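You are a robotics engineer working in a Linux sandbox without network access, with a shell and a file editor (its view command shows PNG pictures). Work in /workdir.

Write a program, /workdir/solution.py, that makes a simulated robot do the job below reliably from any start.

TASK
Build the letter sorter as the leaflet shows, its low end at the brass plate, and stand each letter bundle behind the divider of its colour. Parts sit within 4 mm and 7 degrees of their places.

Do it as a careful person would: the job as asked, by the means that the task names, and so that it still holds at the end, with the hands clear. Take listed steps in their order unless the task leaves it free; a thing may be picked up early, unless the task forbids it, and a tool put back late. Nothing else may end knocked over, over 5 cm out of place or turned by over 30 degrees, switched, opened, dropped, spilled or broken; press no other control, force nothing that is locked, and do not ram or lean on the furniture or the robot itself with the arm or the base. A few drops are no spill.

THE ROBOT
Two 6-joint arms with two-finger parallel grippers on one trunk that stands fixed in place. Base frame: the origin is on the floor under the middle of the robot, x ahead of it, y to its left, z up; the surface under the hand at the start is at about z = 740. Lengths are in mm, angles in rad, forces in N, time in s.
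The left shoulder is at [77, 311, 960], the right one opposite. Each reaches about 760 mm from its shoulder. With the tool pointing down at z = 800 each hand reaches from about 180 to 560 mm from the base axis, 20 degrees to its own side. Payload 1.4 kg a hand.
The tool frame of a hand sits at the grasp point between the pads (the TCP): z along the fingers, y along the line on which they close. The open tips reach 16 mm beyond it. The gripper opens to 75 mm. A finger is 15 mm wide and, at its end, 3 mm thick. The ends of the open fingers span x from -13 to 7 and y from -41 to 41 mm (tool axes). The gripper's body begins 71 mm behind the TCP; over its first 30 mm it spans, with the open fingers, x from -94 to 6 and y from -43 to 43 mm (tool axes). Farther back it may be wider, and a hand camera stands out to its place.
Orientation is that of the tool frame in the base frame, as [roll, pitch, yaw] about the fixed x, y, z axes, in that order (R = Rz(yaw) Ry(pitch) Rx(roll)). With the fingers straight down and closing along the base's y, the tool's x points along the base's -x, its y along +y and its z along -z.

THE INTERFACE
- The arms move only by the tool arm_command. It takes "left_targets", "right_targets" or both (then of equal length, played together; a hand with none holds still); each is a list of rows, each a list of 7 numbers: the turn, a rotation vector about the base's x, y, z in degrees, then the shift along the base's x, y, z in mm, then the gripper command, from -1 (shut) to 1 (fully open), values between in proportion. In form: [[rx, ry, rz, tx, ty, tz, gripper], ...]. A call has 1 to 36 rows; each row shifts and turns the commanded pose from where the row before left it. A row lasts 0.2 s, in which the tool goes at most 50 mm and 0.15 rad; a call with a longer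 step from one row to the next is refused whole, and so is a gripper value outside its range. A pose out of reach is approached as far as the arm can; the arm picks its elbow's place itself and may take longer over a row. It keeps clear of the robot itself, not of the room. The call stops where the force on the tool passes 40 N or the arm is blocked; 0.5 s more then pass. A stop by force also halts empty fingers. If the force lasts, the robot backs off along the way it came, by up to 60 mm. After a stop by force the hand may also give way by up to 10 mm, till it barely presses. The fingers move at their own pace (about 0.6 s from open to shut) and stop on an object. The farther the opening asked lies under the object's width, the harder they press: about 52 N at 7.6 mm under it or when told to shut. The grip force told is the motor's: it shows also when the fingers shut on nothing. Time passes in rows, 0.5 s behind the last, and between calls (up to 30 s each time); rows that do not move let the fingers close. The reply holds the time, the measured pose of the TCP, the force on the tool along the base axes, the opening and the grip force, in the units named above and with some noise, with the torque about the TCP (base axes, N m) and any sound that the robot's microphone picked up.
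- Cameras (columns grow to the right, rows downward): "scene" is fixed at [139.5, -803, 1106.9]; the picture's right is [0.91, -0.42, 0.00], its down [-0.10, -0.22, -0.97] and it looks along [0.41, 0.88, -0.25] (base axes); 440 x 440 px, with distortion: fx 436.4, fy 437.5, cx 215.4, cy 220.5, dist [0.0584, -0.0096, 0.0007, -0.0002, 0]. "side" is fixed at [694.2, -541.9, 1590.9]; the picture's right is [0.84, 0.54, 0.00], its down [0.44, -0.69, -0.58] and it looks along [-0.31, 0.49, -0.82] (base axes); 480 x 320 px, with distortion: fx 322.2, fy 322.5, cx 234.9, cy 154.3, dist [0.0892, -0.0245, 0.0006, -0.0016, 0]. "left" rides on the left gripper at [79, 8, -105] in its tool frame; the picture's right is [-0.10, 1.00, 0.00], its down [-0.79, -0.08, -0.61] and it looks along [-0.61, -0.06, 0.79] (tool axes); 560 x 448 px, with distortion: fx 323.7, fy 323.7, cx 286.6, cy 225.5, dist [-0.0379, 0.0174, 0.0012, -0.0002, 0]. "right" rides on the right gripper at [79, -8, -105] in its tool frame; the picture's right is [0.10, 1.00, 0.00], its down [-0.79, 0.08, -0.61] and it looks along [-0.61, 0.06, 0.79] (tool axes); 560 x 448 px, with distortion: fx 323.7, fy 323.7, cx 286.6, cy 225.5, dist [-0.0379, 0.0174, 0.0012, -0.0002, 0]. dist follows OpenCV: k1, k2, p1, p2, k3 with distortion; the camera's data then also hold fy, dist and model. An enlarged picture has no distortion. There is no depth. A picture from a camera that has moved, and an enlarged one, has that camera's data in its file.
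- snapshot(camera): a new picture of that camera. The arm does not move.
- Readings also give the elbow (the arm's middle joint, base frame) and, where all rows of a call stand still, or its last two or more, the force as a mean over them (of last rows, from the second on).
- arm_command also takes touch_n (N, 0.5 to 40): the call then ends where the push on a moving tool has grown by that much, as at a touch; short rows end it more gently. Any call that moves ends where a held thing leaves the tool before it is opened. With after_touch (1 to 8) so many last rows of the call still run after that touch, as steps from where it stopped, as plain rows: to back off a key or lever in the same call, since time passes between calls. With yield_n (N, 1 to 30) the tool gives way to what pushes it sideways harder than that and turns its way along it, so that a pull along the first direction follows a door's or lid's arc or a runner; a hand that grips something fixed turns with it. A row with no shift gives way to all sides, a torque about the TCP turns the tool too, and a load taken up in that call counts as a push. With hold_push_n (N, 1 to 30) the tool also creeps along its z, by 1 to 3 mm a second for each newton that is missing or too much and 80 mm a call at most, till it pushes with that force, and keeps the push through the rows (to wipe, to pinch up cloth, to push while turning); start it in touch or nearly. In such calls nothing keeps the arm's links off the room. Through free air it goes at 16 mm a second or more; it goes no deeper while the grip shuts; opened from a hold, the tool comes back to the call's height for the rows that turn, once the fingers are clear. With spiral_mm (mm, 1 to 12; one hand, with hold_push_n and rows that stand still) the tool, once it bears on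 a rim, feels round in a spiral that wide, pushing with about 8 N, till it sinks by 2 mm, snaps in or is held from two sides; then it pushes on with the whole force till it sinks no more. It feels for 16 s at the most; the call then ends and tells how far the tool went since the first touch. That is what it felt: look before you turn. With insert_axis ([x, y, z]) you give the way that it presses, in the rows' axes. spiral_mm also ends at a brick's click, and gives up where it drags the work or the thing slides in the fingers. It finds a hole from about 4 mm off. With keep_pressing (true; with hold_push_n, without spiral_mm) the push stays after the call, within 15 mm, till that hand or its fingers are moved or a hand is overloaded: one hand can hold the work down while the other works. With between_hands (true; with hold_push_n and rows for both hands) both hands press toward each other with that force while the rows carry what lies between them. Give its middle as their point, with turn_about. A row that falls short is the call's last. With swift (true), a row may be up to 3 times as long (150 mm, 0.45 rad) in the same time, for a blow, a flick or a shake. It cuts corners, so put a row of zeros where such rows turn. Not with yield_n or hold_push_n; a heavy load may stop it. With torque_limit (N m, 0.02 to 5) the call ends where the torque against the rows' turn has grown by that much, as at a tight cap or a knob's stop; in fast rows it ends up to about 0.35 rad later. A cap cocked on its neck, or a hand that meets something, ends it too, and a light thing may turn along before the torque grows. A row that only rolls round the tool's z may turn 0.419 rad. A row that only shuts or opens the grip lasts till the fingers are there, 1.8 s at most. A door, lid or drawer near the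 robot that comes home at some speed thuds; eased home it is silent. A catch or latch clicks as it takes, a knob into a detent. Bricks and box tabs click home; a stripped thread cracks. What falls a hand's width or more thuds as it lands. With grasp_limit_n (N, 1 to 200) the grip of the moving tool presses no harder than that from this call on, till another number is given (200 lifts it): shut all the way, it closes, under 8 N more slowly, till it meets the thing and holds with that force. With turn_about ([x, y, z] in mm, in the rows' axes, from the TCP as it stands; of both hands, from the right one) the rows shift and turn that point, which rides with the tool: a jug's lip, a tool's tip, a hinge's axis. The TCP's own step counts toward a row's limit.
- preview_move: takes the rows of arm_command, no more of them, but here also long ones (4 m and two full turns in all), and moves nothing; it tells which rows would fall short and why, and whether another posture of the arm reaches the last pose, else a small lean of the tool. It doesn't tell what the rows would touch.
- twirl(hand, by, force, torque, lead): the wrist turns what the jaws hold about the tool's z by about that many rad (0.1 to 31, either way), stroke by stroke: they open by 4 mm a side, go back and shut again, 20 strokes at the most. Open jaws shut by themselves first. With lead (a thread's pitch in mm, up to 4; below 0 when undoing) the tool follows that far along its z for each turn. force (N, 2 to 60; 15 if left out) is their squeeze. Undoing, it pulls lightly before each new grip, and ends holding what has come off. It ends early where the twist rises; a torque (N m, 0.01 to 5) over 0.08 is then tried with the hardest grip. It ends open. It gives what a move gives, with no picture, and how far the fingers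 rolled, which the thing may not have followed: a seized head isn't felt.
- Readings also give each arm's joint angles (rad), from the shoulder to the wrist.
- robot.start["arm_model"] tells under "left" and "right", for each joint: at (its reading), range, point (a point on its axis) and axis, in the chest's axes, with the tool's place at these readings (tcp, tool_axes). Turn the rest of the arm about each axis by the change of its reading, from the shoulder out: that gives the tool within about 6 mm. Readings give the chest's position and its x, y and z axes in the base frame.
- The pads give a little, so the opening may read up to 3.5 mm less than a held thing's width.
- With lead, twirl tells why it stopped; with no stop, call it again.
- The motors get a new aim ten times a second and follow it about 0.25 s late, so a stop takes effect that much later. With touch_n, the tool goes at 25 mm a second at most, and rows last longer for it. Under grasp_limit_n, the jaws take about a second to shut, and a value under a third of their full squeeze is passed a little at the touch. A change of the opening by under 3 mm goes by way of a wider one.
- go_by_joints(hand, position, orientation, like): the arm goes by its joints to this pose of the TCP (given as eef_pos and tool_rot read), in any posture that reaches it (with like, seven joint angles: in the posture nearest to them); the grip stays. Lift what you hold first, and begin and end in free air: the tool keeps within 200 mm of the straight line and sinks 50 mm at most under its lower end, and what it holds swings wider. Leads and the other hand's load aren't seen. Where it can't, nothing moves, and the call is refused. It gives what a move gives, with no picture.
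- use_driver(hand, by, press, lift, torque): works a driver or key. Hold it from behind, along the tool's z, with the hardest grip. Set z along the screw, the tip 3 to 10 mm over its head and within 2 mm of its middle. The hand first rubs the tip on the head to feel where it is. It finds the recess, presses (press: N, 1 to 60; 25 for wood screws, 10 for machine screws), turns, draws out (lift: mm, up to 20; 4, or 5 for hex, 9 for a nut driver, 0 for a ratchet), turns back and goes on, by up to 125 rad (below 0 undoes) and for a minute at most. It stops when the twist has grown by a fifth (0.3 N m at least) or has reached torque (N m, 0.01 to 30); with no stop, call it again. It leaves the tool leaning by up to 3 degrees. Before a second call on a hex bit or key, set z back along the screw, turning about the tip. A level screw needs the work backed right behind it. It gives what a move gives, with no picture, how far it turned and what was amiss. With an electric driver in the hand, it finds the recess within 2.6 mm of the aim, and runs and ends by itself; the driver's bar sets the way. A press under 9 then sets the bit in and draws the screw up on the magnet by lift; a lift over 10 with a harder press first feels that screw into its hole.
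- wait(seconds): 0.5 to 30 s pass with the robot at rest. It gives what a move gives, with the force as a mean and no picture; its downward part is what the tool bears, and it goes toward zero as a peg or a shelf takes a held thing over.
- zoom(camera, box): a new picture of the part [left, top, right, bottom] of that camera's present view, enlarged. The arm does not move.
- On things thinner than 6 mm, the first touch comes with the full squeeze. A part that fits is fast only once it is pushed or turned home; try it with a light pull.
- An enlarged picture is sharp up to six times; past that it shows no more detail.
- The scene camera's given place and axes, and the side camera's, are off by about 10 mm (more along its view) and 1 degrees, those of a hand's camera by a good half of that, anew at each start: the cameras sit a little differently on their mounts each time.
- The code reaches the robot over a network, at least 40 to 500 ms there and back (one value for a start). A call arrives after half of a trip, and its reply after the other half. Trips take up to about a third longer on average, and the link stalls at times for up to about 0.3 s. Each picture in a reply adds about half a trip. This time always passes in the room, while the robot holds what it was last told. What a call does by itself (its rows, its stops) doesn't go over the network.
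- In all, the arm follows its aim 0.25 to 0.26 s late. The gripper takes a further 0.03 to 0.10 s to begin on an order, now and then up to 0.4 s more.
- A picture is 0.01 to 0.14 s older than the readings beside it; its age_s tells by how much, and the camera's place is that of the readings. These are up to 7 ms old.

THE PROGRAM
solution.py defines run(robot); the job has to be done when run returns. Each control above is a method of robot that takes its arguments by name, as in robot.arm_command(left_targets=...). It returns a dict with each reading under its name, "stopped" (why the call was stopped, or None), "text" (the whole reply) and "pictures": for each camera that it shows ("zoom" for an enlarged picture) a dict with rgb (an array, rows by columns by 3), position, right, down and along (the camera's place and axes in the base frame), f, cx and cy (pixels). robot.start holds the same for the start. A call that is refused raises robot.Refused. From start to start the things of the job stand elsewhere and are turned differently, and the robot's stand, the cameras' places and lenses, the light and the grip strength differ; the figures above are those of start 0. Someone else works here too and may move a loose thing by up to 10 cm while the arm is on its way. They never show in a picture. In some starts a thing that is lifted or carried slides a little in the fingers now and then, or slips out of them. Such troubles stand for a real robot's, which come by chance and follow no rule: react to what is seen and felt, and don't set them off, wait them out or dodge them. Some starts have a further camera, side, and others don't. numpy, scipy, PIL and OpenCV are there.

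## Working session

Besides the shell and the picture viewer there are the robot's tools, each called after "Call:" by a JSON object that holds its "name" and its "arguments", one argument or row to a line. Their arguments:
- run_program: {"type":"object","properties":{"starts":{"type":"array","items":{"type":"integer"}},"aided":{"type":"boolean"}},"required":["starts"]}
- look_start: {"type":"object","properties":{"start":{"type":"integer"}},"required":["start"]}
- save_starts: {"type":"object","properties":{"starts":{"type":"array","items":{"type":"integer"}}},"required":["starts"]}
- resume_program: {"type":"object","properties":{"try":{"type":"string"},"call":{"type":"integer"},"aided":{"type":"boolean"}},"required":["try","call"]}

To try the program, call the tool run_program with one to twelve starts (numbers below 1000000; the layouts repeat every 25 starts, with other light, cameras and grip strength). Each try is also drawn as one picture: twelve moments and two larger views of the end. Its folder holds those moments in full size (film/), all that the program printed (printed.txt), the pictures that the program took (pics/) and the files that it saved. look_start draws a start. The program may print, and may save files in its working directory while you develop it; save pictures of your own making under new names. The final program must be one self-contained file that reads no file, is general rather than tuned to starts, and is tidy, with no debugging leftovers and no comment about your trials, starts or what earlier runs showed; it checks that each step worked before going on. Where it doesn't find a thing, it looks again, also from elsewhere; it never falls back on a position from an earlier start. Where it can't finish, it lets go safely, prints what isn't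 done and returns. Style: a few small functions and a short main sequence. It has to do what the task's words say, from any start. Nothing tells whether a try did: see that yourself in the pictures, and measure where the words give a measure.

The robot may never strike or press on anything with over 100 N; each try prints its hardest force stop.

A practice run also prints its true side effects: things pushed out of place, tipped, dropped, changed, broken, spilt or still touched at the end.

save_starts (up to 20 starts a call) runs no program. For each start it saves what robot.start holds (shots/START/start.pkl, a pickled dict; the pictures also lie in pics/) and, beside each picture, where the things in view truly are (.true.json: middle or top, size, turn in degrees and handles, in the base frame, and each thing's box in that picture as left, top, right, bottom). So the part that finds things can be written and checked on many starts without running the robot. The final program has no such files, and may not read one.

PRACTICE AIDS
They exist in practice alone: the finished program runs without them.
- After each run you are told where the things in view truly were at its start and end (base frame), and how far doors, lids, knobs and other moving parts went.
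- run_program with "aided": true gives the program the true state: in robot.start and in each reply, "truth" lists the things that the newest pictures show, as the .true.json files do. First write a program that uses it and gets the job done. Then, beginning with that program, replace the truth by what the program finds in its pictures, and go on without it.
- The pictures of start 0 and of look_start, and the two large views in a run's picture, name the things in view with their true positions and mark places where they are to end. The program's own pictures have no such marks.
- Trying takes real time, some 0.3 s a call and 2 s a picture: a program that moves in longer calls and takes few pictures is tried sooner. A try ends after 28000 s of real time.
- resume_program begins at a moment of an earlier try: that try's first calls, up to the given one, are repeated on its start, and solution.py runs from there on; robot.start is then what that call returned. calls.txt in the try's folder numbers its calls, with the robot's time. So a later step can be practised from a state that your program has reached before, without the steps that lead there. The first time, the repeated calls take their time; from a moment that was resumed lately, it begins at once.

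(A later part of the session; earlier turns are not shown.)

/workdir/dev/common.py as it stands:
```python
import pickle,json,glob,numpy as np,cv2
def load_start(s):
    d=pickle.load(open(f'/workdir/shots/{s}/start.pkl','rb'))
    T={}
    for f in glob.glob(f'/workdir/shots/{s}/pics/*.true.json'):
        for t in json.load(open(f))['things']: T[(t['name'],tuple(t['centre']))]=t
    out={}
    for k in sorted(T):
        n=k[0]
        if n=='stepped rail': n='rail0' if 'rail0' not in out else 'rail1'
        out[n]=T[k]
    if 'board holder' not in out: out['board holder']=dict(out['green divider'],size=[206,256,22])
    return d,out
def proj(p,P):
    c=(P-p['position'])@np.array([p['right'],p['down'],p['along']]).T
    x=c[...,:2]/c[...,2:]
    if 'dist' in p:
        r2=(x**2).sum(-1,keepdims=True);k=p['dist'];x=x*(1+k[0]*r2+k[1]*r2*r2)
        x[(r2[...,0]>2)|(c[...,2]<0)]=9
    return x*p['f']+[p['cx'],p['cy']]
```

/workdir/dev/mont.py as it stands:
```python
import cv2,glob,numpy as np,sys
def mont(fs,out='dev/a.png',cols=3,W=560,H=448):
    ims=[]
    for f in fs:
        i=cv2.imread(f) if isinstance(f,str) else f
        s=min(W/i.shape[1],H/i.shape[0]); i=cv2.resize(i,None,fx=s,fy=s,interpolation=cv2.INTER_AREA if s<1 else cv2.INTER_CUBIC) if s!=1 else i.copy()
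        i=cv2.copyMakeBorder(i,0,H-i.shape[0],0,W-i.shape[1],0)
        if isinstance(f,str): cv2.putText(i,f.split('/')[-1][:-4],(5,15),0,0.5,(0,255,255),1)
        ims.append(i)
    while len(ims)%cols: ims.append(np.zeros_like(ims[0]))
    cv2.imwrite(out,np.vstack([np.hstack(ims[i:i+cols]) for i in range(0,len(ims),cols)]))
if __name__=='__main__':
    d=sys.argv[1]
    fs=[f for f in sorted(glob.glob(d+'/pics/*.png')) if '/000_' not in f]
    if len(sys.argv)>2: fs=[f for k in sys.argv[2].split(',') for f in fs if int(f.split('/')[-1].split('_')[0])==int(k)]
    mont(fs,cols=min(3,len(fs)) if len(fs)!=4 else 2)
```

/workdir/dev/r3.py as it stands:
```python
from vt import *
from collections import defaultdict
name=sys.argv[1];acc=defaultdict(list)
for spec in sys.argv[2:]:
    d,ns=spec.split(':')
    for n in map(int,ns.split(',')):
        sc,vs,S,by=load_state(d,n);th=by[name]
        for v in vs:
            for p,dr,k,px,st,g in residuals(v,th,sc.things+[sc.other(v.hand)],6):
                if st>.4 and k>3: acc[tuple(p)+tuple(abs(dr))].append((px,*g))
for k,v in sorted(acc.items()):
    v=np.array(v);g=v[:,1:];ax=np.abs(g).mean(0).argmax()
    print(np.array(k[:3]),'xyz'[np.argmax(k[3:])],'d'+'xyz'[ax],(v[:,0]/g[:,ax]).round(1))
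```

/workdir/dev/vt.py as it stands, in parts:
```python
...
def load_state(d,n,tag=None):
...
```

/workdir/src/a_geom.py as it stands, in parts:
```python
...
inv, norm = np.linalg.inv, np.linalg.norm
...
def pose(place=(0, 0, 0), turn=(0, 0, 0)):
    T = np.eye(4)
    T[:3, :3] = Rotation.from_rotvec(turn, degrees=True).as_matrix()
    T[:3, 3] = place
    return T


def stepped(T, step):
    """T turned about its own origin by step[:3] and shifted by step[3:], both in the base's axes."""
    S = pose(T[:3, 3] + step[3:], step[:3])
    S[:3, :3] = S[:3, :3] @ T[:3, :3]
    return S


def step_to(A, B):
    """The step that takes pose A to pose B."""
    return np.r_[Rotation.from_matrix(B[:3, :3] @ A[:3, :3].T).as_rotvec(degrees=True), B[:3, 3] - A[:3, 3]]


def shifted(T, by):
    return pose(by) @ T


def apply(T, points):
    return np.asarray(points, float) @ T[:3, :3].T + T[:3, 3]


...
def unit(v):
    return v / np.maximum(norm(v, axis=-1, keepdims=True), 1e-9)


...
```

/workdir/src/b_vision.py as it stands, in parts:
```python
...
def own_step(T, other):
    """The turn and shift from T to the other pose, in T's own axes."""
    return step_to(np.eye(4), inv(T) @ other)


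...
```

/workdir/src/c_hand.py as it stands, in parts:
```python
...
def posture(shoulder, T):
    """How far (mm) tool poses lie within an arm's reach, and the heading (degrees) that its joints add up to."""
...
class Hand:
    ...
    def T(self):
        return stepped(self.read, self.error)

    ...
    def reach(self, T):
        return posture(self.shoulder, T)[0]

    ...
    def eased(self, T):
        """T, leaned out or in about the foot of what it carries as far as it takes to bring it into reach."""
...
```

Call:
{"name": "run_program", "arguments": {
  "starts": [0,1,2,3,4,23],
  "aided": true
}}

```text
start 0: the program ran to its end; ended at 238 s after 82 calls; force stops 2, the hardest at 47 N; side effects: none; picture: runs/013_start0/film.png
truly, at the start (base frame, mm): sorter plinth middle [486.0, -50.0, 752.0], turned 90.0 degrees; stepped rail middle [595.0, 212.0, 797.0], turned -84.0 degrees; stepped rail middle [632.0, 216.0, 797.0], turned -84.0 degrees; green divider middle [521.0, 205.0, 794.0], turned -84.0 degrees; yellow divider middle [411.0, 194.0, 794.0], turned -84.0 degrees; red divider middle [558.0, 209.0, 794.0], turned -84.0 degrees; blue divider middle [448.0, 198.0, 794.0], turned -84.0 degrees; black divider middle [484.0, 201.0, 794.0], turned -84.0 degrees; green letter bundle middle [551.0, -312.0, 793.0], turned -109.0 degrees; yellow letter bundle middle [441.0, -274.0, 793.0], turned -109.0 degrees; red letter bundle middle [606.0, -331.0, 793.0], turned -109.0 degrees; blue letter bundle middle [496.0, -293.0, 793.0], turned -109.0 degrees; letter holder middle [523.0, -302.0, 753.0], turned -109.0 degrees; board holder middle [521.0, 205.0, 751.0], turned -84.0 degrees
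truly, at the end (base frame, mm): sorter plinth middle [432.0, -47.0, 752.0], turned 99.0 degrees; stepped rail middle [539.0, 227.0, 797.0], turned -88.0 degrees; stepped rail middle [576.0, 228.0, 797.0], turned -88.0 degrees; green divider middle [464.0, 226.0, 794.0], turned -89.0 degrees; yellow divider middle [353.0, 229.0, 794.0], turned -88.0 degrees; red divider middle [502.0, 226.0, 794.0], turned -88.0 degrees; blue divider middle [387.0, 224.0, 794.0], turned -88.0 degrees; black divider middle [427.0, 225.0, 794.0], turned -88.0 degrees; green letter bundle middle [551.0, -312.0, 793.0], turned -109.0 degrees; yellow letter bundle middle [441.0, -274.0, 793.0], turned -109.0 degrees; red letter bundle middle [606.0, -331.0, 793.0], turned -109.0 degrees; blue letter bundle middle [496.0, -293.0, 793.0], turned -109.0 degrees; board holder middle [464.0, 226.0, 751.0], turned -88.0 degrees; letter holder middle [523.0, -302.0, 753.0], turned -109.0 degrees
the right hand was stopped: stopped in row 4 (right hand): the force on the tool passed its limit at 47 N (the readings are from after the stop); the commanded pose is now the measured one
the left hand was stopped: stopped in row 4 (left hand): the force on the tool passed its limit at 46 N (the readings are from after the stop); the commanded pose is now the measured one
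the board holder is not where it was
the board holder is not where it was
the board holder is not where it was
the board holder is not where it was
^^^^^^^^^^^^
  File "solution.py", line 1128, in run
    raise Trouble(f'the {part.name} cannot be put in')
<run_path>.Trouble: the first rail cannot be put in

calls 82 t 236.7 cpu 91

start 1: the program ran to its end; ended at 42 s after 13 calls; force stops 0; side effects: none; picture: runs/013_start1/film.png
truly, at the start (base frame, mm): sorter plinth middle [506.0, 22.0, 752.0], turned -76.0 degrees; stepped rail middle [584.0, 269.0, 797.0], turned -105.0 degrees; stepped rail middle [619.0, 259.0, 797.0], turned -105.0 degrees; green divider middle [512.0, 288.0, 794.0], turned -105.0 degrees; yellow divider middle [405.0, 318.0, 794.0], turned -105.0 degrees; red divider middle [548.0, 279.0, 794.0], turned -105.0 degrees; blue divider middle [441.0, 308.0, 794.0], turned -105.0 degrees; black divider middle [477.0, 298.0, 794.0], turned -105.0 degrees; green letter bundle middle [570.0, -282.0, 793.0], turned -109.0 degrees; yellow letter bundle middle [460.0, -244.0, 793.0], turned -109.0 degrees; red letter bundle middle [625.0, -301.0, 793.0], turned -109.0 degrees; blue letter bundle middle [515.0, -263.0, 793.0], turned -109.0 degrees; letter holder middle [542.0, -273.0, 753.0], turned -109.0 degrees; board holder middle [512.0, 288.0, 751.0], turned -105.0 degrees
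truly, at the end (base frame, mm): sorter plinth middle [506.0, 22.0, 752.0], turned -76.0 degrees; stepped rail middle [584.0, 269.0, 797.0], turned -105.0 degrees; stepped rail middle [619.0, 259.0, 797.0], turned -105.0 degrees; green divider middle [512.0, 288.0, 794.0], turned -105.0 degrees; yellow divider middle [405.0, 318.0, 794.0], turned -105.0 degrees; red divider middle [548.0, 279.0, 794.0], turned -105.0 degrees; blue divider middle [441.0, 308.0, 794.0], turned -105.0 degrees; black divider middle [477.0, 298.0, 794.0], turned -105.0 degrees; green letter bundle middle [570.0, -282.0, 793.0], turned -109.0 degrees; yellow letter bundle middle [460.0, -244.0, 793.0], turned -109.0 degrees; red letter bundle middle [625.0, -301.0, 793.0], turned -109.0 degrees; blue letter bundle middle [515.0, -263.0, 793.0], turned -109.0 degrees; board holder middle [512.0, 288.0, 751.0], turned -105.0 degrees; letter holder middle [542.0, -273.0, 753.0], turned -109.0 degrees
              ~~~~~~~^^^^^^^^^^^^^^^^^^^^^^^^^^^^
  File "solution.py", line 725, in sight
    raise Lost(base)
<run_path>.Lost: the plinth is not where it was

calls 13 t 42.1 cpu 27

start 2: the program ran to its end; ended at 672 s after 400 calls; force stops 0; side effects: ls divider4 is still touched; picture: runs/013_start2/film.png
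truly, at the start (base frame, mm): sorter plinth middle [535.0, -122.0, 752.0], turned -92.0 degrees; stepped rail middle [594.0, 127.0, 797.0], turned -106.0 degrees; stepped rail middle [630.0, 117.0, 797.0], turned -106.0 degrees; green divider middle [523.0, 148.0, 794.0], turned -106.0 degrees; yellow divider middle [417.0, 180.0, 794.0], turned -106.0 degrees; red divider middle [559.0, 138.0, 794.0], turned -106.0 degrees; blue divider middle [452.0, 169.0, 794.0], turned -106.0 degrees; black divider middle [488.0, 159.0, 794.0], turned -106.0 degrees; green letter bundle middle [578.0, -326.0, 793.0], turned -86.0 degrees; yellow letter bundle middle [463.0, -334.0, 793.0], turned -86.0 degrees; red letter bundle middle [636.0, -321.0, 793.0], turned -86.0 degrees; blue letter bundle middle [520.0, -330.0, 793.0], turned -86.0 degrees; letter holder middle [549.0, -328.0, 753.0], turned -86.0 degrees
truly, at the end (base frame, mm): sorter plinth middle [453.0, -76.0, 752.0], turned -92.0 degrees; stepped rail middle [451.0, -126.0, 799.0], turned -2.0 degrees; stepped rail middle [454.0, -26.0, 799.0], turned -2.0 degrees; green divider middle [503.0, 150.0, 794.0], turned -105.0 degrees; yellow divider middle [391.0, 162.0, 794.0], turned -106.0 degrees; red divider middle [539.0, 142.0, 794.0], turned -105.0 degrees; blue divider middle [437.0, 177.0, 794.0], turned -106.0 degrees; black divider middle [536.0, -69.0, 937.0], turned -94.0 degrees; green letter bundle middle [578.0, -326.0, 793.0], turned -86.0 degrees; yellow letter bundle middle [463.0, -334.0, 793.0], turned -86.0 degrees; red letter bundle middle [636.0, -321.0, 793.0], turned -86.0 degrees; blue letter bundle middle [520.0, -330.0, 793.0], turned -86.0 degrees; board holder middle [502.0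, 148.0, 751.0], turned -106.0 degrees; sorter leaflet middle [815.0, -46.0, 873.0], turned -86.0 degrees; letter holder middle [549.0, -328.0, 753.0], turned -86.0 degrees
the grip on the first rail has failed
the grip on the first rail has failed
the grip on the first rail has failed
the first rail has not gone in
the grip on the second rail has failed
the second rail has not gone in
the second rail has not gone in
the left hand does not settle where it should
the black divider is not seen in the hand
the left hand does not settle where it should
the black divider is not seen in the hand
the black divider is not seen in the hand
the left hand does not settle where it should
^^^^^^^^^
  File "solution.py", line 1128, in run
    raise Trouble(f'the {part.name} cannot be put in')
<run_path>.Trouble: the black divider cannot be put in

calls 400 t 670.8 cpu 149

start 3: the program ran to its end; ended at 1016 s after 558 calls; force stops 2, the hardest at 46 N; side effects: none; picture: runs/013_start3/film.png
truly, at the start (base frame, mm): sorter plinth middle [468.0, -5.0, 752.0], turned -178.0 degrees; stepped rail middle [567.0, 322.0, 797.0], turned -67.0 degrees; stepped rail middle [601.0, 336.0, 797.0], turned -67.0 degrees; green divider middle [499.0, 293.0, 794.0], turned -67.0 degrees; yellow divider middle [397.0, 249.0, 794.0], turned -67.0 degrees; red divider middle [533.0, 307.0, 794.0], turned -67.0 degrees; blue divider middle [431.0, 264.0, 794.0], turned -67.0 degrees; black divider middle [465.0, 278.0, 794.0], turned -67.0 degrees; green letter bundle middle [536.0, -259.0, 793.0], turned -82.0 degrees; yellow letter bundle middle [421.0, -274.0, 793.0], turned -82.0 degrees; red letter bundle middle [594.0, -251.0, 793.0], turned -82.0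 degrees; blue letter bundle middle [479.0, -266.0, 793.0], turned -82.0 degrees; letter holder middle [508.0, -262.0, 753.0], turned -82.0 degrees; board holder middle [499.0, 293.0, 751.0], turned -67.0 degrees
truly, at the end (base frame, mm): sorter plinth middle [382.0, -4.0, 752.0], turned -177.0 degrees; stepped rail middle [332.0, -7.0, 799.0], turned -87.0 degrees; stepped rail middle [432.0, -1.0, 799.0], turned -87.0 degrees; green divider middle [377.0, 75.0, 812.0], turned -177.0 degrees; yellow divider middle [381.0, 36.0, 826.0], turned 3.0 degrees; red divider middle [383.0, -4.0, 840.0], turned -177.0 degrees; blue divider middle [384.0, -44.0, 854.0], turned 3.0 degrees; black divider middle [387.0, -84.0, 868.0], turned 3.0 degrees; green letter bundle middle [383.0, 58.0, 851.0], turned -177.0 degrees; yellow letter bundle middle [381.0, 17.0, 865.0], turned -177.0 degrees; red letter bundle middle [385.0, -23.0, 879.0], turned -177.0 degrees; blue letter bundle middle [386.0, -63.0, 893.0], turned -176.0 degrees; board holder middle [487.0, 290.0, 751.0], turned -68.0 degrees; letter holder middle [493.0, -265.0, 753.0], turned -83.0 degrees
the left hand was stopped: stopped in row 4 (left hand): the force on the tool passed its limit at 46 N (the readings are from after the stop); the commanded pose is now the measured one
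the letter holder is not where it was
the letter holder is not where it was
the right hand was stopped: stopped in row 5 (right hand): the force on the tool passed its limit at 43 N (the readings are from after the stop); the commanded pose is now the measured one
the letter holder is not where it was
the letter holder is not where it was
calls 558 t 1016.1 cpu 264

start 4: the program ran to its end; ended at 918 s after 502 calls; force stops 3, the hardest at 45 N; side effects: none; picture: runs/013_start4/film.png
truly, at the start (base frame, mm): sorter plinth middle [503.0, -69.0, 752.0], turned -85.0 degrees; stepped rail middle [549.0, 176.0, 797.0], turned -99.0 degrees; stepped rail middle [586.0, 170.0, 797.0], turned -99.0 degrees; green divider middle [476.0, 188.0, 794.0], turned -99.0 degrees; yellow divider middle [366.0, 205.0, 794.0], turned -99.0 degrees; red divider middle [513.0, 182.0, 794.0], turned -99.0 degrees; blue divider middle [403.0, 199.0, 794.0], turned -99.0 degrees; black divider middle [439.0, 193.0, 794.0], turned -99.0 degrees; green letter bundle middle [523.0, -321.0, 793.0], turned -88.0 degrees; yellow letter bundle middle [407.0, -325.0, 793.0], turned -88.0 degrees; red letter bundle middle [581.0, -318.0, 793.0], turned -88.0 degrees; blue letter bundle middle [465.0, -323.0, 793.0], turned -88.0 degrees; letter holder middle [494.0, -322.0, 753.0], turned -88.0 degrees; board holder middle [476.0, 188.0, 751.0], turned -99.0 degrees
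truly, at the end (base frame, mm): sorter plinth middle [395.0, -28.0, 752.0], turned -95.0 degrees; stepped rail middle [391.0, -78.0, 799.0], turned -5.0 degrees; stepped rail middle [399.0, 21.0, 799.0], turned -5.0 degrees; green divider middle [315.0, -23.0, 812.0], turned -95.0 degrees; yellow divider middle [355.0, -26.0, 826.0], turned -95.0 degrees; red divider middle [395.0, -28.0, 840.0], turned -95.0 degrees; blue divider middle [435.0, -32.0, 854.0], turned -95.0 degrees; black divider middle [477.0, -35.0, 868.0], turned -95.0 degrees; green letter bundle middle [336.0, -24.0, 851.0], turned -95.0 degrees; yellow letter bundle middle [376.0, -27.0, 865.0], turned -95.0 degrees; red letter bundle middle [417.0, -31.0, 879.0], turned -95.0 degrees; blue letter bundle middle [456.0, -34.0, 893.0], turned -94.0 degrees; board holder middle [458.0, 186.0, 751.0], turned -99.0 degrees; letter holder middle [473.0, -323.0, 753.0], turned -89.0 degrees
the left hand was stopped: stopped in row 2 (left hand): the force on the tool passed its limit at 45 N (the readings are from after the stop); the commanded pose is now the measured one
the left hand was stopped: stopped in row 3 (left hand): the force on the tool passed its limit at 42 N (the readings are from after the stop); the commanded pose is now the measured one
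the board holder is not where it was
the board holder is not where it was
the right hand was stopped: stopped in row 4 (right hand): the force on the tool passed its limit at 43 N (the readings are from after the stop); the commanded pose is now the measured one
the letter holder is not where it was
the letter holder is not where it was
calls 502 t 918.4 cpu 244

start 23: the program ran to its end; ended at 951 s after 502 calls; force stops 1, the hardest at 43 N; side effects: none; picture: runs/013_start23/film.png
truly, at the start (base frame, mm): sorter plinth middle [589.0, -65.0, 752.0], turned 82.0 degrees; stepped rail middle [604.0, 219.0, 797.0], turned -103.0 degrees; stepped rail middle [640.0, 211.0, 797.0], turned -103.0 degrees; green divider middle [532.0, 236.0, 794.0], turned -103.0 degrees; yellow divider middle [424.0, 261.0, 794.0], turned -103.0 degrees; red divider middle [568.0, 227.0, 794.0], turned -103.0 degrees; blue divider middle [460.0, 253.0, 794.0], turned -103.0 degrees; black divider middle [496.0, 244.0, 794.0], turned -103.0 degrees; green letter bundle middle [549.0, -320.0, 793.0], turned -89.0 degrees; yellow letter bundle middle [433.0, -322.0, 793.0], turned -89.0 degrees; red letter bundle middle [607.0, -319.0, 793.0], turned -89.0 degrees; blue letter bundle middle [491.0, -321.0, 793.0], turned -89.0 degrees; letter holder middle [520.0, -321.0, 753.0], turned -89.0 degrees; board holder middle [532.0, 236.0, 751.0], turned -103.0 degrees
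truly, at the end (base frame, mm): sorter plinth middle [450.0, -48.0, 752.0], turned 92.0 degrees; stepped rail middle [449.0, 2.0, 799.0], turned -178.0 degrees; stepped rail middle [451.0, -98.0, 799.0], turned -178.0 degrees; green divider middle [530.0, -46.0, 812.0], turned 91.0 degrees; yellow divider middle [490.0, -47.0, 826.0], turned 91.0 degrees; red divider middle [451.0, -49.0, 840.0], turned 91.0 degrees; blue divider middle [410.0, -49.0, 854.0], turned 91.0 degrees; black divider middle [371.0, -51.0, 868.0], turned 91.0 degrees; green letter bundle middle [510.0, -45.0, 851.0], turned 92.0 degrees; yellow letter bundle middle [471.0, -46.0, 865.0], turned 92.0 degrees; red letter bundle middle [430.0, -49.0, 879.0], turned -89.0 degrees; blue letter bundle middle [390.0, -49.0, 893.0], turned 92.0 degrees; letter holder middle [479.0, -321.0, 753.0], turned -90.0 degrees; board holder middle [525.0, 268.0, 751.0], turned -100.0 degrees
the second rail has not gone in
the board holder is not where it was
the right hand was stopped: stopped in row 4 (right hand): the force on the tool passed its limit at 43 N (the readings are from after the stop); the commanded pose is now the measured one
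the letter holder is not where it was
the letter holder is not where it was
calls 502 t 951.0 cpu 219
```

```bash
cd /workdir; sed -n '/slide plinth/,/recover/p' runs/013_start0/log.txt | head -34 | cut -c1-150; echo; grep -B14 -m1 STOPPED runs/013_start4/log.txt | cut -c1-150; tail -n 12 runs/013_start1/log.txt | head -5| cut -c1-150
```

```text
 15   48   slide plinth [0 0 10 -80 0 0]
 16   59    follow l 9 -> [339.5 325.4 1073.2] lag [-0.4 0.2 -0.4 0.4 -1.5 0.2] F [1 1 0]
 17   63    follow r 15 -> [428.1 -126.6 890.6] lag [-0.2 0 -0.1 2.2 0.3 1.4] F [-1 0 0]
 17   63    take right plinth x -77 lean 0
 18   63     sight r plinth 0.86 (8) e [-1 -1 -0.6 10.3 1.7 -0.4] err [6.8 3.4] 1.8
 19   68     follow r 6 -> [429.4 -125.1 790] lag [0.2 -0.2 0.1 0.7 -1.2 0.1] F [0 0 0]
 20   68     sight r plinth 0.76 (7) e [-0.5 -1 -0.5 10.9 -0.1 -2.2] err [6.8 3.4] 1.8
 21   71     follow r 2 -> [430.6 -127.1 768.4] lag [0 -0.6 -0.1 0.5 -0.3 -0.4] F [-2 -1 1]
 22   72     grip r 0 -> 41.3
 22   72    take width 41.3 off [-0.7 0.3 -0.2 -0.8 0.8 -0.4]
 23   76    follow r 1 -> [396 -126.6 766.4] lag [-1.5 6.8 3.3 -30.3 -10.3 1.6] F [7 0 5]
 24   76    sight r plinth 0.77 (8) e [-0.2 -1.4 -0.5 11.8 0.3 0.2] err [2.8 5.6] 2.8
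 25   79    follow r 1 -> [382.2 -128.6 766.8] lag [-2.2 11.6 4 -49.6 -14.9 3.3] F [13 0 13]
 26   79    sight r plinth 0.79 (8) e [-0.2 -2.1 -0.5 13 0.5 1.8] err [0.6 4.4] 3.0
 27   82    follow r 1 -> [379.7 -128.6 766.4] lag [-2.6 16.1 4.1 -66.5 -19.5 5.1] F [15 -2 20]
 28   82    sight r plinth 0.80 (8) e [0 -2.6 -0.6 13.9 0.8 3.7] err [-1.3 4.8] 3.4
 29   85    follow r 1 -> [376.6 -129.6 763.9] lag [-3 19.9 4 -80.8 -23 9.6] F [19 0 27]
 30   85    sight r plinth 0.79 (8) e [0.2 -3.3 -0.6 15.2 1.2 6.8] err [-2.8 4.6] 2.8
 31   88    STOPPED stopped in row 4 (right hand): the force on the tool passed its limit at 47 N (the readings are from after the stop); the commande
 31   88    !! follow the right hand was stopped: stopped in row 4 (right hand): the force on the tool passed its limit at 47 N (the readings are from
 31   88    let_go
 32   89     follow r 1 -> [387.5 -126.4 771.4] lag [0 -0.2 -0.1 0.9 0.2 -0.3] F [3 -2 17]
 33   91     grip r 50 -> 49.3
 34   93     follow r 2 -> [375.1 -131 799.6] lag [1.1 -2.5 -0.9 13.3 4.8 7.5] F [0 0 -0]
 34   93    !! slide the right hand was stopped: stopped in row 4 (right hand): the force on the tool passed its limit at 47 N (the readings are from 
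 34   93   !! build the right hand was stopped: stopped in row 4 (right hand): the force on the tool passed its limit at 47 N (the readings are from a
 34   93  recover

 50  102     sight l board 0.76 (8 0 0 8 4 8 9 5) e [-1.5 0.3 0.5 -2.3 2.1 -1.4] err [-0.7 3.7] 0.3
 51  106     follow l 3 -> [365.5 206.6 815] lag [0 0.1 0.3 0.4 0.2 -2] F [0 0 -0]
 52  107     grip l 0 -> 3.0
 52  107    take width 3.0 off [-0.1 0 -0.2 -1.2 0 -0.4]
 53  109    follow l 1 -> [344.6 203.7 815.2] lag [0.5 4.5 0.5 -18.7 3.1 -2.2] F [5 0 -1]
 54  109    sight l board 0.66 (6 0 0 8 5 0 6) e [-1.2 1 0.5 -3.6 2.7 1.6] err [-6 3.9] 0.6
 55  112    follow l 1 -> [336.9 204.1 817.3] lag [0.7 8.8 0.7 -34.9 5.7 -5] F [8 0 4]
 56  112    sight l board 0.66 (5 0 0 8 5 0 6) e [-1.2 1.1 0.5 -3.9 2.6 2.6] err [-8.1 3.3] 0.5
 57  114    follow l 1 -> [333.8 205.1 815.9] lag [0.4 11.9 0.7 -48.7 7.4 -6.6] F [10 0 13]
 58  114    sight l board 0.66 (5 0 0 8 5 0 6) e [-1.3 0.4 0.5 -2.5 2.4 4.8] err [-9.2 4.5] 0.3
 59  117    follow l 1 -> [332.6 205.8 814.8] lag [0.1 15.2 1.1 -60.5 7.9 -6.8] F [11 1 20]
 60  117    sight l board 0.67 (5 0 0 8 6 0 6) e [-1.6 -0.3 0.5 -1.3 2 7.9] err [-10.3 4.8] 0.2
 61  119    follow l 1 -> [332.8 206 816] lag [-0.3 18.3 1.4 -72.9 8.2 -8.4] F [10 0 34]
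 62  119    sight l board 0.62 (4 0 0 8 6 0 5) e [-1.8 -0.7 0.5 -0.5 1.6 8.2] err [-10.3 5.4] 0.4
 63  121    STOPPED stopped in row 2 (left hand): the force on the tool passed its limit at 45 N (the readings are from after the stop); the commanded
  7   26  follow l 3 -> [266.2 173.7 1037.8] lag [0 0.6 -0.3 0.1 -0.2 0.8] F [0 0 2]
  8   26  search plinth True [524.4 45.7] 109 err [18.4 23.7] -175.3 shares 0.87 0.87 0.87 0.43 0.45 0.88
  8   26  table_front 303.53410482089464
  9   26  sight r plinth 0.73 (7) e [-2.2 2.6 1.5 35.2 -0.9 -2.9] err [18.4 23.7] -175.3
 10   31  follow r 4 -> [264.9 -177 1048.2] lag [0.1 -0.3 0 -0.6 0.7 -0.5] F [0 1 2]
```

```bash
cd /workdir; sed -n '/^ 5[4-9]/,$p' runs/013_start0/log.txt | grep -v -e follow -e '!!' -e let_go| head -14 | cut -c1-170; echo; for s in 3 4 23; do grep -E -e 'lost|search' runs/013_start$s/log.txt | tail -n +4 | cut -c1-150;echo; done; grep -v -e follow -e 'sight r' runs/013_start2/log.txt | sed -n '/take left first/,+12p' | head -30| cut -c1-150
```

```text
 54  136     sight l board 0.73 (7 0 0 9 5 8 9 4) e [-1 0.8 1.3 -9.7 6.1 -1.5] err [-10.2 11.4] 2.4
 54  136  recover
 58  150   search board holder True [462.3 233.7] -86 err [-1.7 7.7] 1.5 shares 0.92 0.92 0.91 0.92 0.91 0.91
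 58  150  build first rail
 58  150   slide board holder [0 0 0 -40 30 0]
 59  165    take left yellow divider x 0 lean 0
 60  165     sight l board 0.82 (8 0 6 9 9 9 9 4) e [-1.1 0.7 0.1 -1.2 3.4 -1.2] err [-1.7 7.7] 1.5
 62  168     sight l board 0.72 (7 0 0 9 6 8 9 3) e [-1.1 0.8 0.3 -1.1 3.7 -1.2] err [-1.7 7.7] 1.5
 62  168  recover
 66  179   search board holder True [461.6 231.6] -86 err [-2.4 5.6] 1.6 shares 0.92 0.91 0.92 0.92 0.92 0.92
 66  179  build first rail
 66  179   slide board holder [0 0 0 -40 30 0]
 67  194    take left yellow divider x 0 lean 0
 68  194     sight l board 0.77 (8 0 4 9 5 9 9 5) e [-1.1 0.8 0.2 -1.6 0.6 -0.9] err [-2.4 5.6] 1.6

349  594    lost 0.50 err [-17.6 -5.6] -0.1
353  606   search letter holder True [476.8 -258.6] -82 err [-6.2 5.4] 1.8 shares 0.78 0.78 0.78 0.78 0.78 0.77
484  851    lost 0.41 err [-1.1 6.5] 1.6
491  867   search letter holder True [474.3 -253.3] -82 err [-1.7 11.7] 0.6 shares 0.67 0.68 0.69 0.67 0.67 0.68
509  903     lost 0.53 err [8 13.5] 0.9
513  912   search letter holder True [466.9 -254.5] -82 err [-1.1 10.5] 0.9 shares 0.72 0.72 0.54 0.72 0.63 0.72
527  940    lost 0.30 err [-1.5 11.4] 1.5
531  950   search letter holder True [489.2 -246.9] -82 err [-3.8 18.1] 0.7 shares 0.68 0.68 0.68 0.68 0.69 0.67

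146  250    lost 0.34 err [-17.9 4.5] 0.1
150  262   search board holder True [459 187] -99 err [1 1] 0.3 shares 0.77 0.77 0.78 0.77 0.31 0.77
275  475    lost 0.54 err [8.9 4.2] 0.7
282  492   search board holder True [459.4 190] -99 err [1.4 4] 0.3 shares 0.92 0.92 0.92 0.92 0.38 0.16
451  800    lost 0.54 err [-6.2 -2.6] 0.2
458  818   search letter holder True [477.8 -324.9] -88 err [6.8 -1.9] 0.6 shares 0.70 0.72 0.71 0.71 0.71 0.18
468  840    lost 0.53 err [9.6 -2] 0.8
475  854   search letter holder True [480.2 -316.6] -89 err [7.2 6.4] -0.2 shares 0.70 0.71 0.70 0.71 0.70 0.73

289  497    lost 0.51 err [9.4 -6.2] -0.4
296  514   search board holder True [506.3 306.4] -102 err [7.3 -0.6] -1.4 shares 0.86 0.86 0.74 0.86 0.85 0.83
452  831    lost 0.48 err [0.6 -3.1] -1.0
459  848   search letter holder True [482.4 -316.9] -90 err [3.4 4.1] -0.4 shares 0.79 0.79 0.79 0.79 0.79 0.81
467  867    lost 0.48 err [10.9 5.6] -0.1
474  882   search letter holder True [481.9 -320.6] -90 err [2.9 0.4] -0.2 shares 0.72 0.72 0.72 0.72 0.72 0.73

 61  148   take left first rail x 20 lean 20
 62  148    sight l board 0.91 (8 8 9 8 1 9 9 0) e [-1.1 -1.9 1.1 -2.7 22.4 3.4] err [-3.3 22.4] 3.1
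 64  152    sight l board 0.89 (8 8 8 8 0 9 9 0) e [-1.2 -1.9 1.3 -2.2 23.6 2.6] err [-3.3 22.4] 3.1
 66  155    sight l board 0.84 (8 7 8 5 0 9 9 0) e [-1.1 -2.1 1.4 -1.9 23.8 2.7] err [-3.3 22.4] 3.1
 68  160    grip l 0 -> 5.7
 68  160    let_go
 70  163     grip l 18 -> 18.7
 71  166    !! take the grip on the first rail has failed
 71  166   !! build the grip on the first rail has failed
 71  166  recover
 71  166  build first rail
 71  166   slide board holder [0 0 0 0 45 0]
 72  170    take left yellow divider x 0 lean 0
102  221   take left first rail x 20 lean 20
103  221    sight l board 0.89 (8 8 8 8 7 9 8 0) e [-1.5 -2.4 0.8 -8 22.1 2.7] err [-7 20.1] 2.6
105  225    sight l board 0.92 (8 8 8 8 0 9 9 0) e [-1.5 -2.4 1 -7.3 24.3 2.6] err [-7 20.1] 2.6
107  228    sight l board 0.92 (8 8 9 8 0 9 9 0) e [-1.5 -2.4 1 -6.7 24.7 3.1] err [-7 20.1] 2.6
109  230    sight l board 0.86 (8 7 8 6 0 9 9 0) e [-1.4 -2.5 1.1 -8.2 23.3 0.8] err [-7 20.1] 2.6
111  234    sight l board 0.89 (8 8 8 4 0 9 9 0) e [-1.4 -2.7 0.8 -7.3 21.2 2.6] err [-7 20.1] 2.6
113  236    sight l board 0.87 (8 7 8 6 0 9 9 0) e [-1.5 -2.6 0.9 -8.8 21.6 1.5] err [-7 20.1] 2.6
115  238    sight l board 0.90 (8 8 8 5 0 9 9 0) e [-1.4 -2.6 0.9 -7.4 21.9 2.6] err [-7 20.1] 2.6
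117  241    sight l board 0.90 (8 8 8 6 0 9 9 0) e [-1.5 -2.7 0.8 -8.7 21.2 1.6] err [-7 20.1] 2.6
119  246    grip l 0 -> 5.3
119  246    let_go
121  249     grip l 18 -> 18.4
122  251    !! take the grip on the first rail has failed
125  256   take left first rail x 20 lean 20
126  256    sight l board 0.92 (8 9 9 7 0 9 9 0) e [-1.4 -2.1 0.7 -7.2 22.3 3] err [-7 20.1] 2.6
128  260    sight l board 0.94 (8 9 9 8 0 9 9 0) e [-1.6 -2.2 1 -7.2 24.1 2.4] err [-7 20.1] 2.6
130  263    sight l board 0.88 (9 6 8 6 0 9 9 0) e [-1.4 -2.6 1 -7.7 23.9 1.8] err [-7 20.1] 2.6
```

```bash
cd /workdir; sed -n '/^ 6[2-8]/p' runs/013_start2/log.txt | grep follow | cut -c1-150;  sed -n '/take left black/,+60p' runs/013_start2/log.txt | grep -v 'sight r' | head -32 | cut -c1-160; python3 - <<'E'
import sys;sys.path.insert(0,'/workdir/dev')
from vt import *
g=lambda d,n:sorted(glob.glob('runs/013_start%d/ov_%03d_*'%(d,n)))[0]
mont([g(0,62),g(3,349),g(3,484),g(3,509),g(3,527),g(4,146),g(4,275),g(4,468),g(23,452)],'dev/a.png',cols=3)
E
```

```text
 63  152    follow l 3 -> [596.2 149 884.3] lag [0.1 0.2 0.2 -0.2 0.1 0.9] F [-3 0 -1]
 65  155    follow l 4 -> [597.6 148.3 837.3] lag [0.2 0.5 0.4 -1.3 0.3 -0.4] F [-4 2 -0]
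 67  158    follow l 2 -> [596 148.9 815.2] lag [-0.1 0.2 0.2 -0.2 0.2 -0.7] F [-4 1 0]
300  546   take left black divider x -44 lean -9
301  546    sight l board 0.87 (8 7 9 9 7 9) e [-0.7 -3.2 0.1 -7.5 25.3 0.2] err [-3.2 25] 1.7
302  550    follow l 3 -> [475.6 226.5 867.8] lag [-0.1 -0.3 0.2 0.8 -0.5 -1.5] F [-2 1 -1]
303  550    sight l board 0.79 (8 7 3 9 7 9) e [-0.5 -3.2 0.3 -6.8 25.7 -0.1] err [-3.2 25] 1.7
304  554    follow l 3 -> [476.7 224.8 813.4] lag [-0.3 -0.3 0.3 0.7 0.1 -1.2] F [0 -1 1]
305  556    grip l 0 -> 3.2
305  556   take width 3.2 off [-0.1 -0.2 -0.3 0.9 1.7 1.9]
306  558   follow l 2 -> [477.1 224.6 836.3] lag [-0.4 -0.2 -0.1 0.3 0.3 0.9] F [0 0 0]
306  558   put black divider
307  562    follow l 18 -> [517.5 11.9 941.2] lag [6.3 8 0.9 20.8 -30.2 2.3] F [3 -1 -0]
309  562    watch 0.98 0.91 off [9 -7.1 -0.5 -10.6 0.8 77.7] hold [-0.3 0.6 0.3 -3.5 0.7 -9.8] err [3 8.3 12.8] yaw -0.1 tilt 10
310  566    follow l 3 -> [529.7 -2.9 973.6] lag [7.9 10.5 0.3 4.7 -16.6 -15.5] F [-1 0 1]
312  566    watch 0.96 0.93 off [6.4 -5.8 -0.6 -11.5 -1.1 59.5] hold [-0.2 0 0.2 -4.3 0.4 -2.8] err [-0.6 0.3 -3] yaw 0.1 tilt 9
313  569    follow l 3 -> [529.2 -4.9 946.1] lag [13.7 16.5 0.7 13.7 -35 -3.5] F [-1 0 -0]
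315  569    watch 0.97 0.94 off [8.5 -6.7 -0.8 -7.7 4.8 75] hold [-0.1 0.2 0.1 -3.1 0.2 0.7] err [0.7 -0.5 0.2] yaw -0.3 tilt 11
316  572    follow l 2 -> [531.7 -6.3 954.2] lag [19.8 24.6 1.2 19.3 -50 -6.4] F [0 0 -0]
318  572    watch 0.96 0.94 off [8.1 -6.1 -0.4 -8.8 4.2 72.8] hold [-0.2 0.2 0.1 -3.3 0.2 -0.1] err [0 0.1 0.1] yaw 0.2 tilt 10
319  575    follow l 2 -> [527.1 -4.6 950.9] lag [25.3 31.5 1.4 28.2 -66.7 -4.9] F [1 0 -3]
321  575    watch 0.97 0.93 off [6.7 -5.7 -0.2 -10.6 0.6 68.4] hold [0 -0.1 0.1 -3.1 0.4 1.1] err [0.3 2.7 2.9] yaw 0.5 tilt 9
322  578    follow l 3 -> [528.1 -5 950] lag [31.2 38.4 1.4 34.3 -83.4 -2.8] F [1 0 -1]
324  578    watch 0.94 0.93 off [6.8 -5.5 -0.3 -10.9 -1.4 65.5] hold [-0.2 0.2 0.1 -3.5 0.2 -0.8] err [0.2 0.7 -0] yaw 0.3 tilt 9
325  581    follow l 3 -> [524 -4.5 950] lag [36.3 44.9 1.3 45.5 -100.9 0.2] F [1 -1 -0]
327  581    watch 0.82 0.87 off [10.3 -7.2 0.1 -7.5 4.3 93.5] hold [2.2 -0.6 0.2 -0.7 3.2 9.9] err [2.2 5.6 23.4] yaw -0.5 tilt 10
328  584    follow l 2 -> [524 -3.9 957.5] lag [43.3 54.7 1.3 51.7 -115.3 -18] F [1 -1 -1]
330  584    watch 0.80 0.90 off [7.4 -5.6 0.1 -13.1 -6.8 66.6] hold [2.1 -0.2 0 -0.2 2.9 10.4] err [0.7 2.8 5] yaw -0.2 tilt 8
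330  584    !! put the left hand does not settle where it should
330  584   !! build the left hand does not settle where it should
330  584  recover
330  584  build black divider
331  588   follow r 3 -> [396.5 -206.2 997.9] lag [-0.1 0.2 0 -0.4 -0.5 -0.7] F [0 0 -0]
332  588   put black divider
333  591    follow l 5 -> [476 102.3 957.4] lag [43.9 56.9 1.9 58.4 -122.4 -23.5] F [-2 0 -0]
```

View /workdir/dev/a.png

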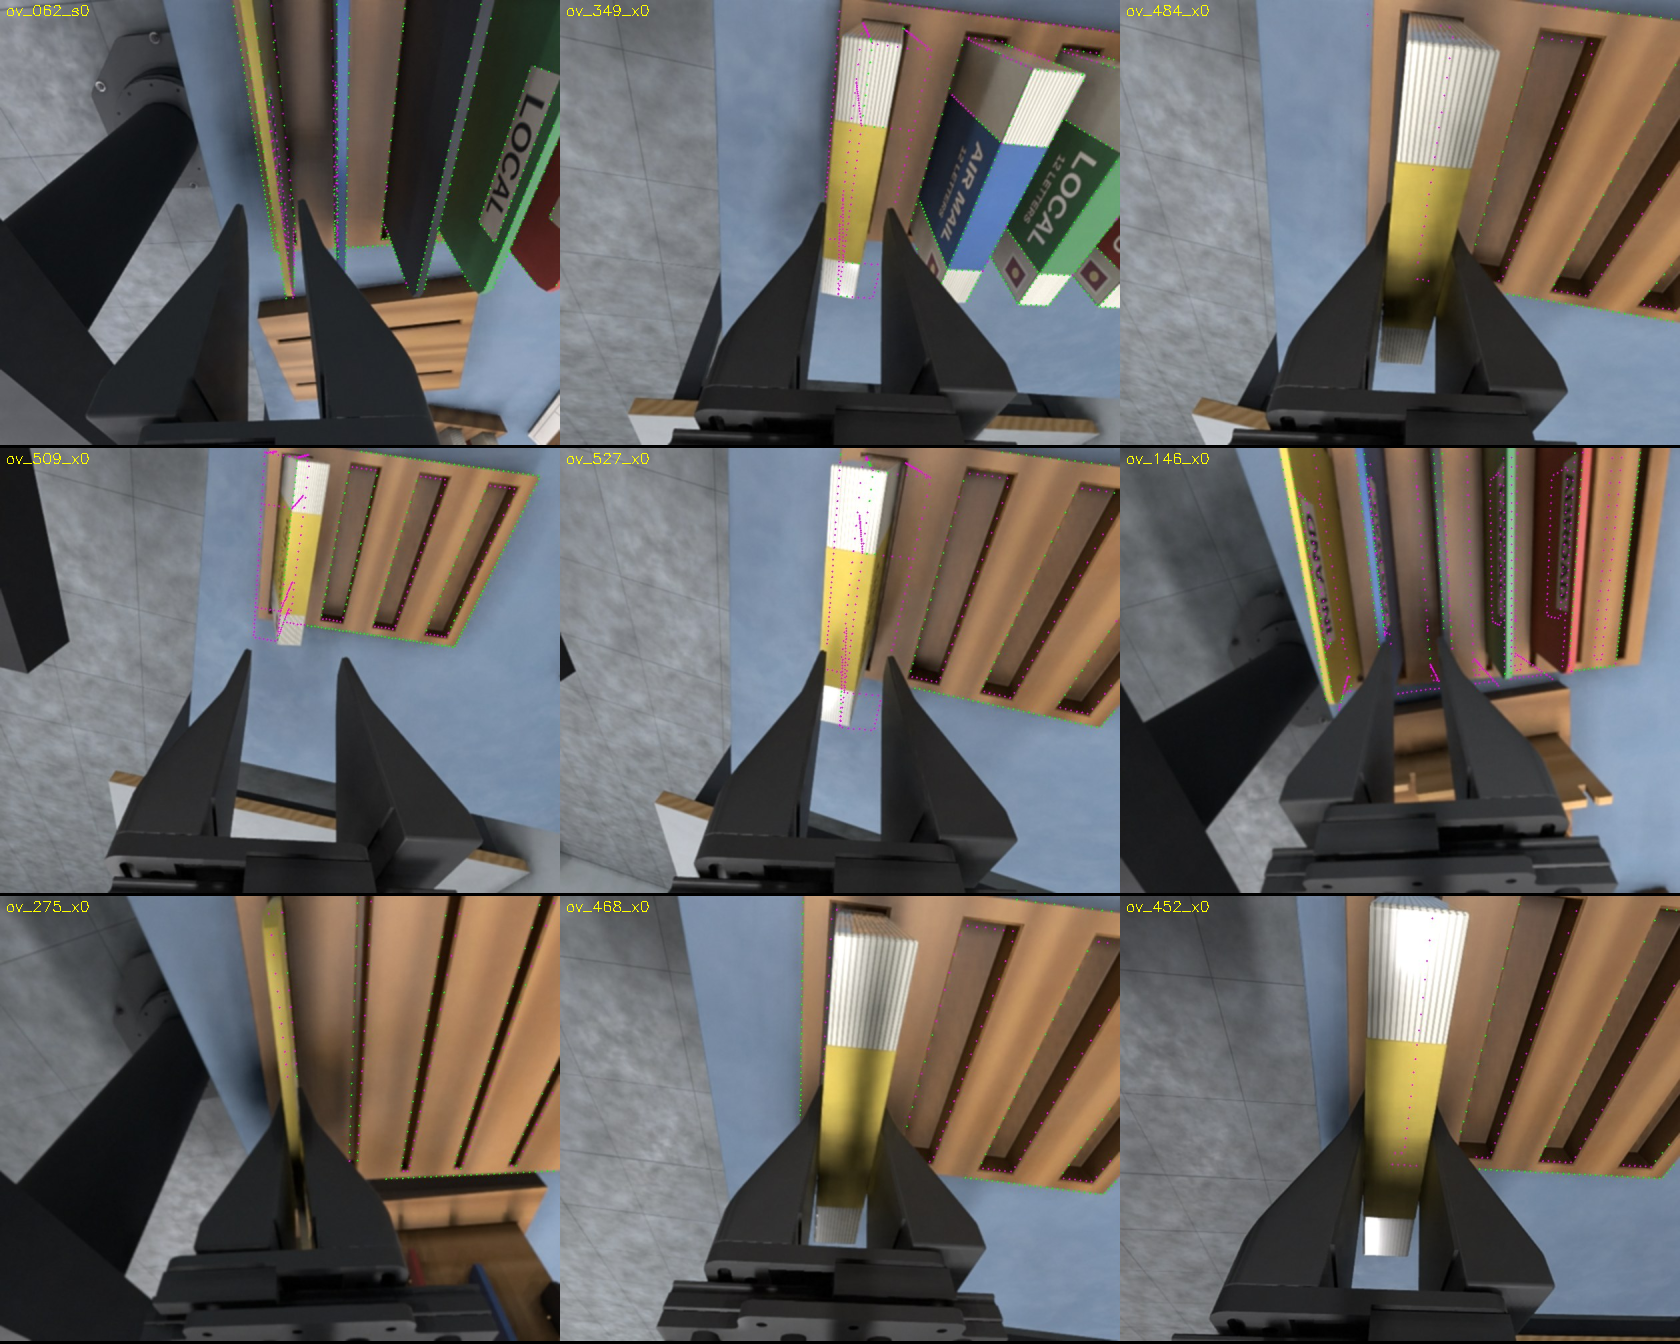

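```bash
cd /workdir; cat > dev/r4.py <<'E'
from vt import *
sc,vs,S,by=load_state('runs/013_start2',312);h=sc.hands[0];p=h.part
place=[pl for pl in (p.place,p.place@pose(turn=180*Z)) if abs(own_step(sc.plinth.T@pl,p.T)[2])<90][0]
G=shifted(sc.plinth.T@place@inv(h.hold),65*Z);print(G[:3,3],h.error,h.reach(h.read),h.reach(stepped(G,-h.error)),step_to(G,h.eased(G)),posture(h.shoulder,G))
foot=apply(G,h.hold[:3,3]);axis=unit(np.cross(foot-h.shoulder,Z))
for lean in (0,5,10,15,20,30): 
    Lg=pose(foot,axis*lean)@shifted(G,-foot);print(lean,h.reach(stepped(Lg,-h.error)),posture(h.shoulder,Lg)[1])
E
python3 dev/r4.py; python3 dev/r3.py 'letter holder' runs/013_start3:$(ls runs/013_start3/st_*_s.pkl | sed 's/.*st_//;s/_s.pkl//' | while read n; do grep -E "^ *$((10#$n)) .*sight r letter" -q runs/013_start3/log.txt && echo $((10#$n)); done | tail -22 | paste -sd,) | cut -c1-130
```

```text
[538.21 -22.56 955.8 ] [ 0.15 -0.83  0.87  0.12 11.71 -2.98] -6.522681401184627 -58.42972340541803 [0. 0. 0. 0. 0. 0.] (-49.011467718880226, 90.69738283626971)
0 -58.42972340541803 90.69738283626971
5 -32.15712726560241 90.80433993650152
10 -8.416471914298018 90.99370608892967
15 -8.31835975549513 91.27302867603997
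20 -8.533517381053457 91.6494403429103
30 -10.041697450016773 92.71720757412167
[ -82. -112.    0.] z dy [3.8]
[-82.   0.  26.] y dx [ 0.   0.1  0.   0.   0.   0.  -0.   0.   0.   0.   0.   0.   0.   0.  -0.1  0.1]
[-82. 112.   0.] z dx [0.9 0.4 0.5]
[-71.   0.  26.] y dx [-2.4 -2.4 -2.2 -2.4 -2.3 -2.2 -2.2 -2.2 -2.4 -2.4 -2.2]
[   0. -112.   26.] x dy [ 0.3  0.1  0.   0.   0.  -0.  -0.  -0.   0.2  0.1  0.1 -0.   0.2]
[  0.  -99.   24.5] x dy [-0.9  0.3  0.  -0.  -1.6 -1.6]
[  0.  -75.   24.5] x dy [ 0.7  0.7  0.8 -0.1  0.1  0.1  1.9  1.5]
[  0.  -41.   24.5] x dy [-0.9 -1.  -1.  -0.9 -1.1 -0.9 -0.9 -0.9 -1.1 -1.2 -1.2 -1.1 -0.5 -0.8]
[  0.  -17.   24.5] x dy [-0.7 -0.8  1.   0.5  1.3  1.5  1.5  1.3  1.7]
[ 0.  17.  24.5] x dy [-0.6 -0.6 -0.5 -0.  -0.1 -0.  -0.1 -0.   0.   0.1  0.  -0.5 -0.3 -0.3 -0.1 -0.1 -0.2]
[ 0.  41.  24.5] x dy [0.9 0.8 0.4 0.4 2.7]
[ 0.  75.  24.5] x dy [-0.6 -1.1 -0.8 -0.9 -0.1  0.2  0.2 -0.2  0.2  0.2  0.2  0.2 -0.4  0.3  0.3  0.5 -0.3  0.1]
[ 0.  99.  24.5] x dy [0.1 0.2 1. ]
[  0. 112.  26.] x dy [-0.1 -0.1  0.1  0.   0.  -0.   0.   0.   0.  -0.2 -0.2  0.  -0.2  0.1  0.2  0.2  0.   0. ]
[71.  0. 26.] y dx [3.2 3.  2.4 2.7 2.7 2.9]
[  82. -112.    0.] z dx [-0.9 -0.6]
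[82.  0. 26.] y dx [ 0.  -0.   0.  -0.  -0.   0.  -0.  -0.1 -0.1 -0.1 -0.1 -0.2 -0.2 -0.1 -0. ]
[ 82. 112.   0.] z dy [-0.5 -0.4]
```

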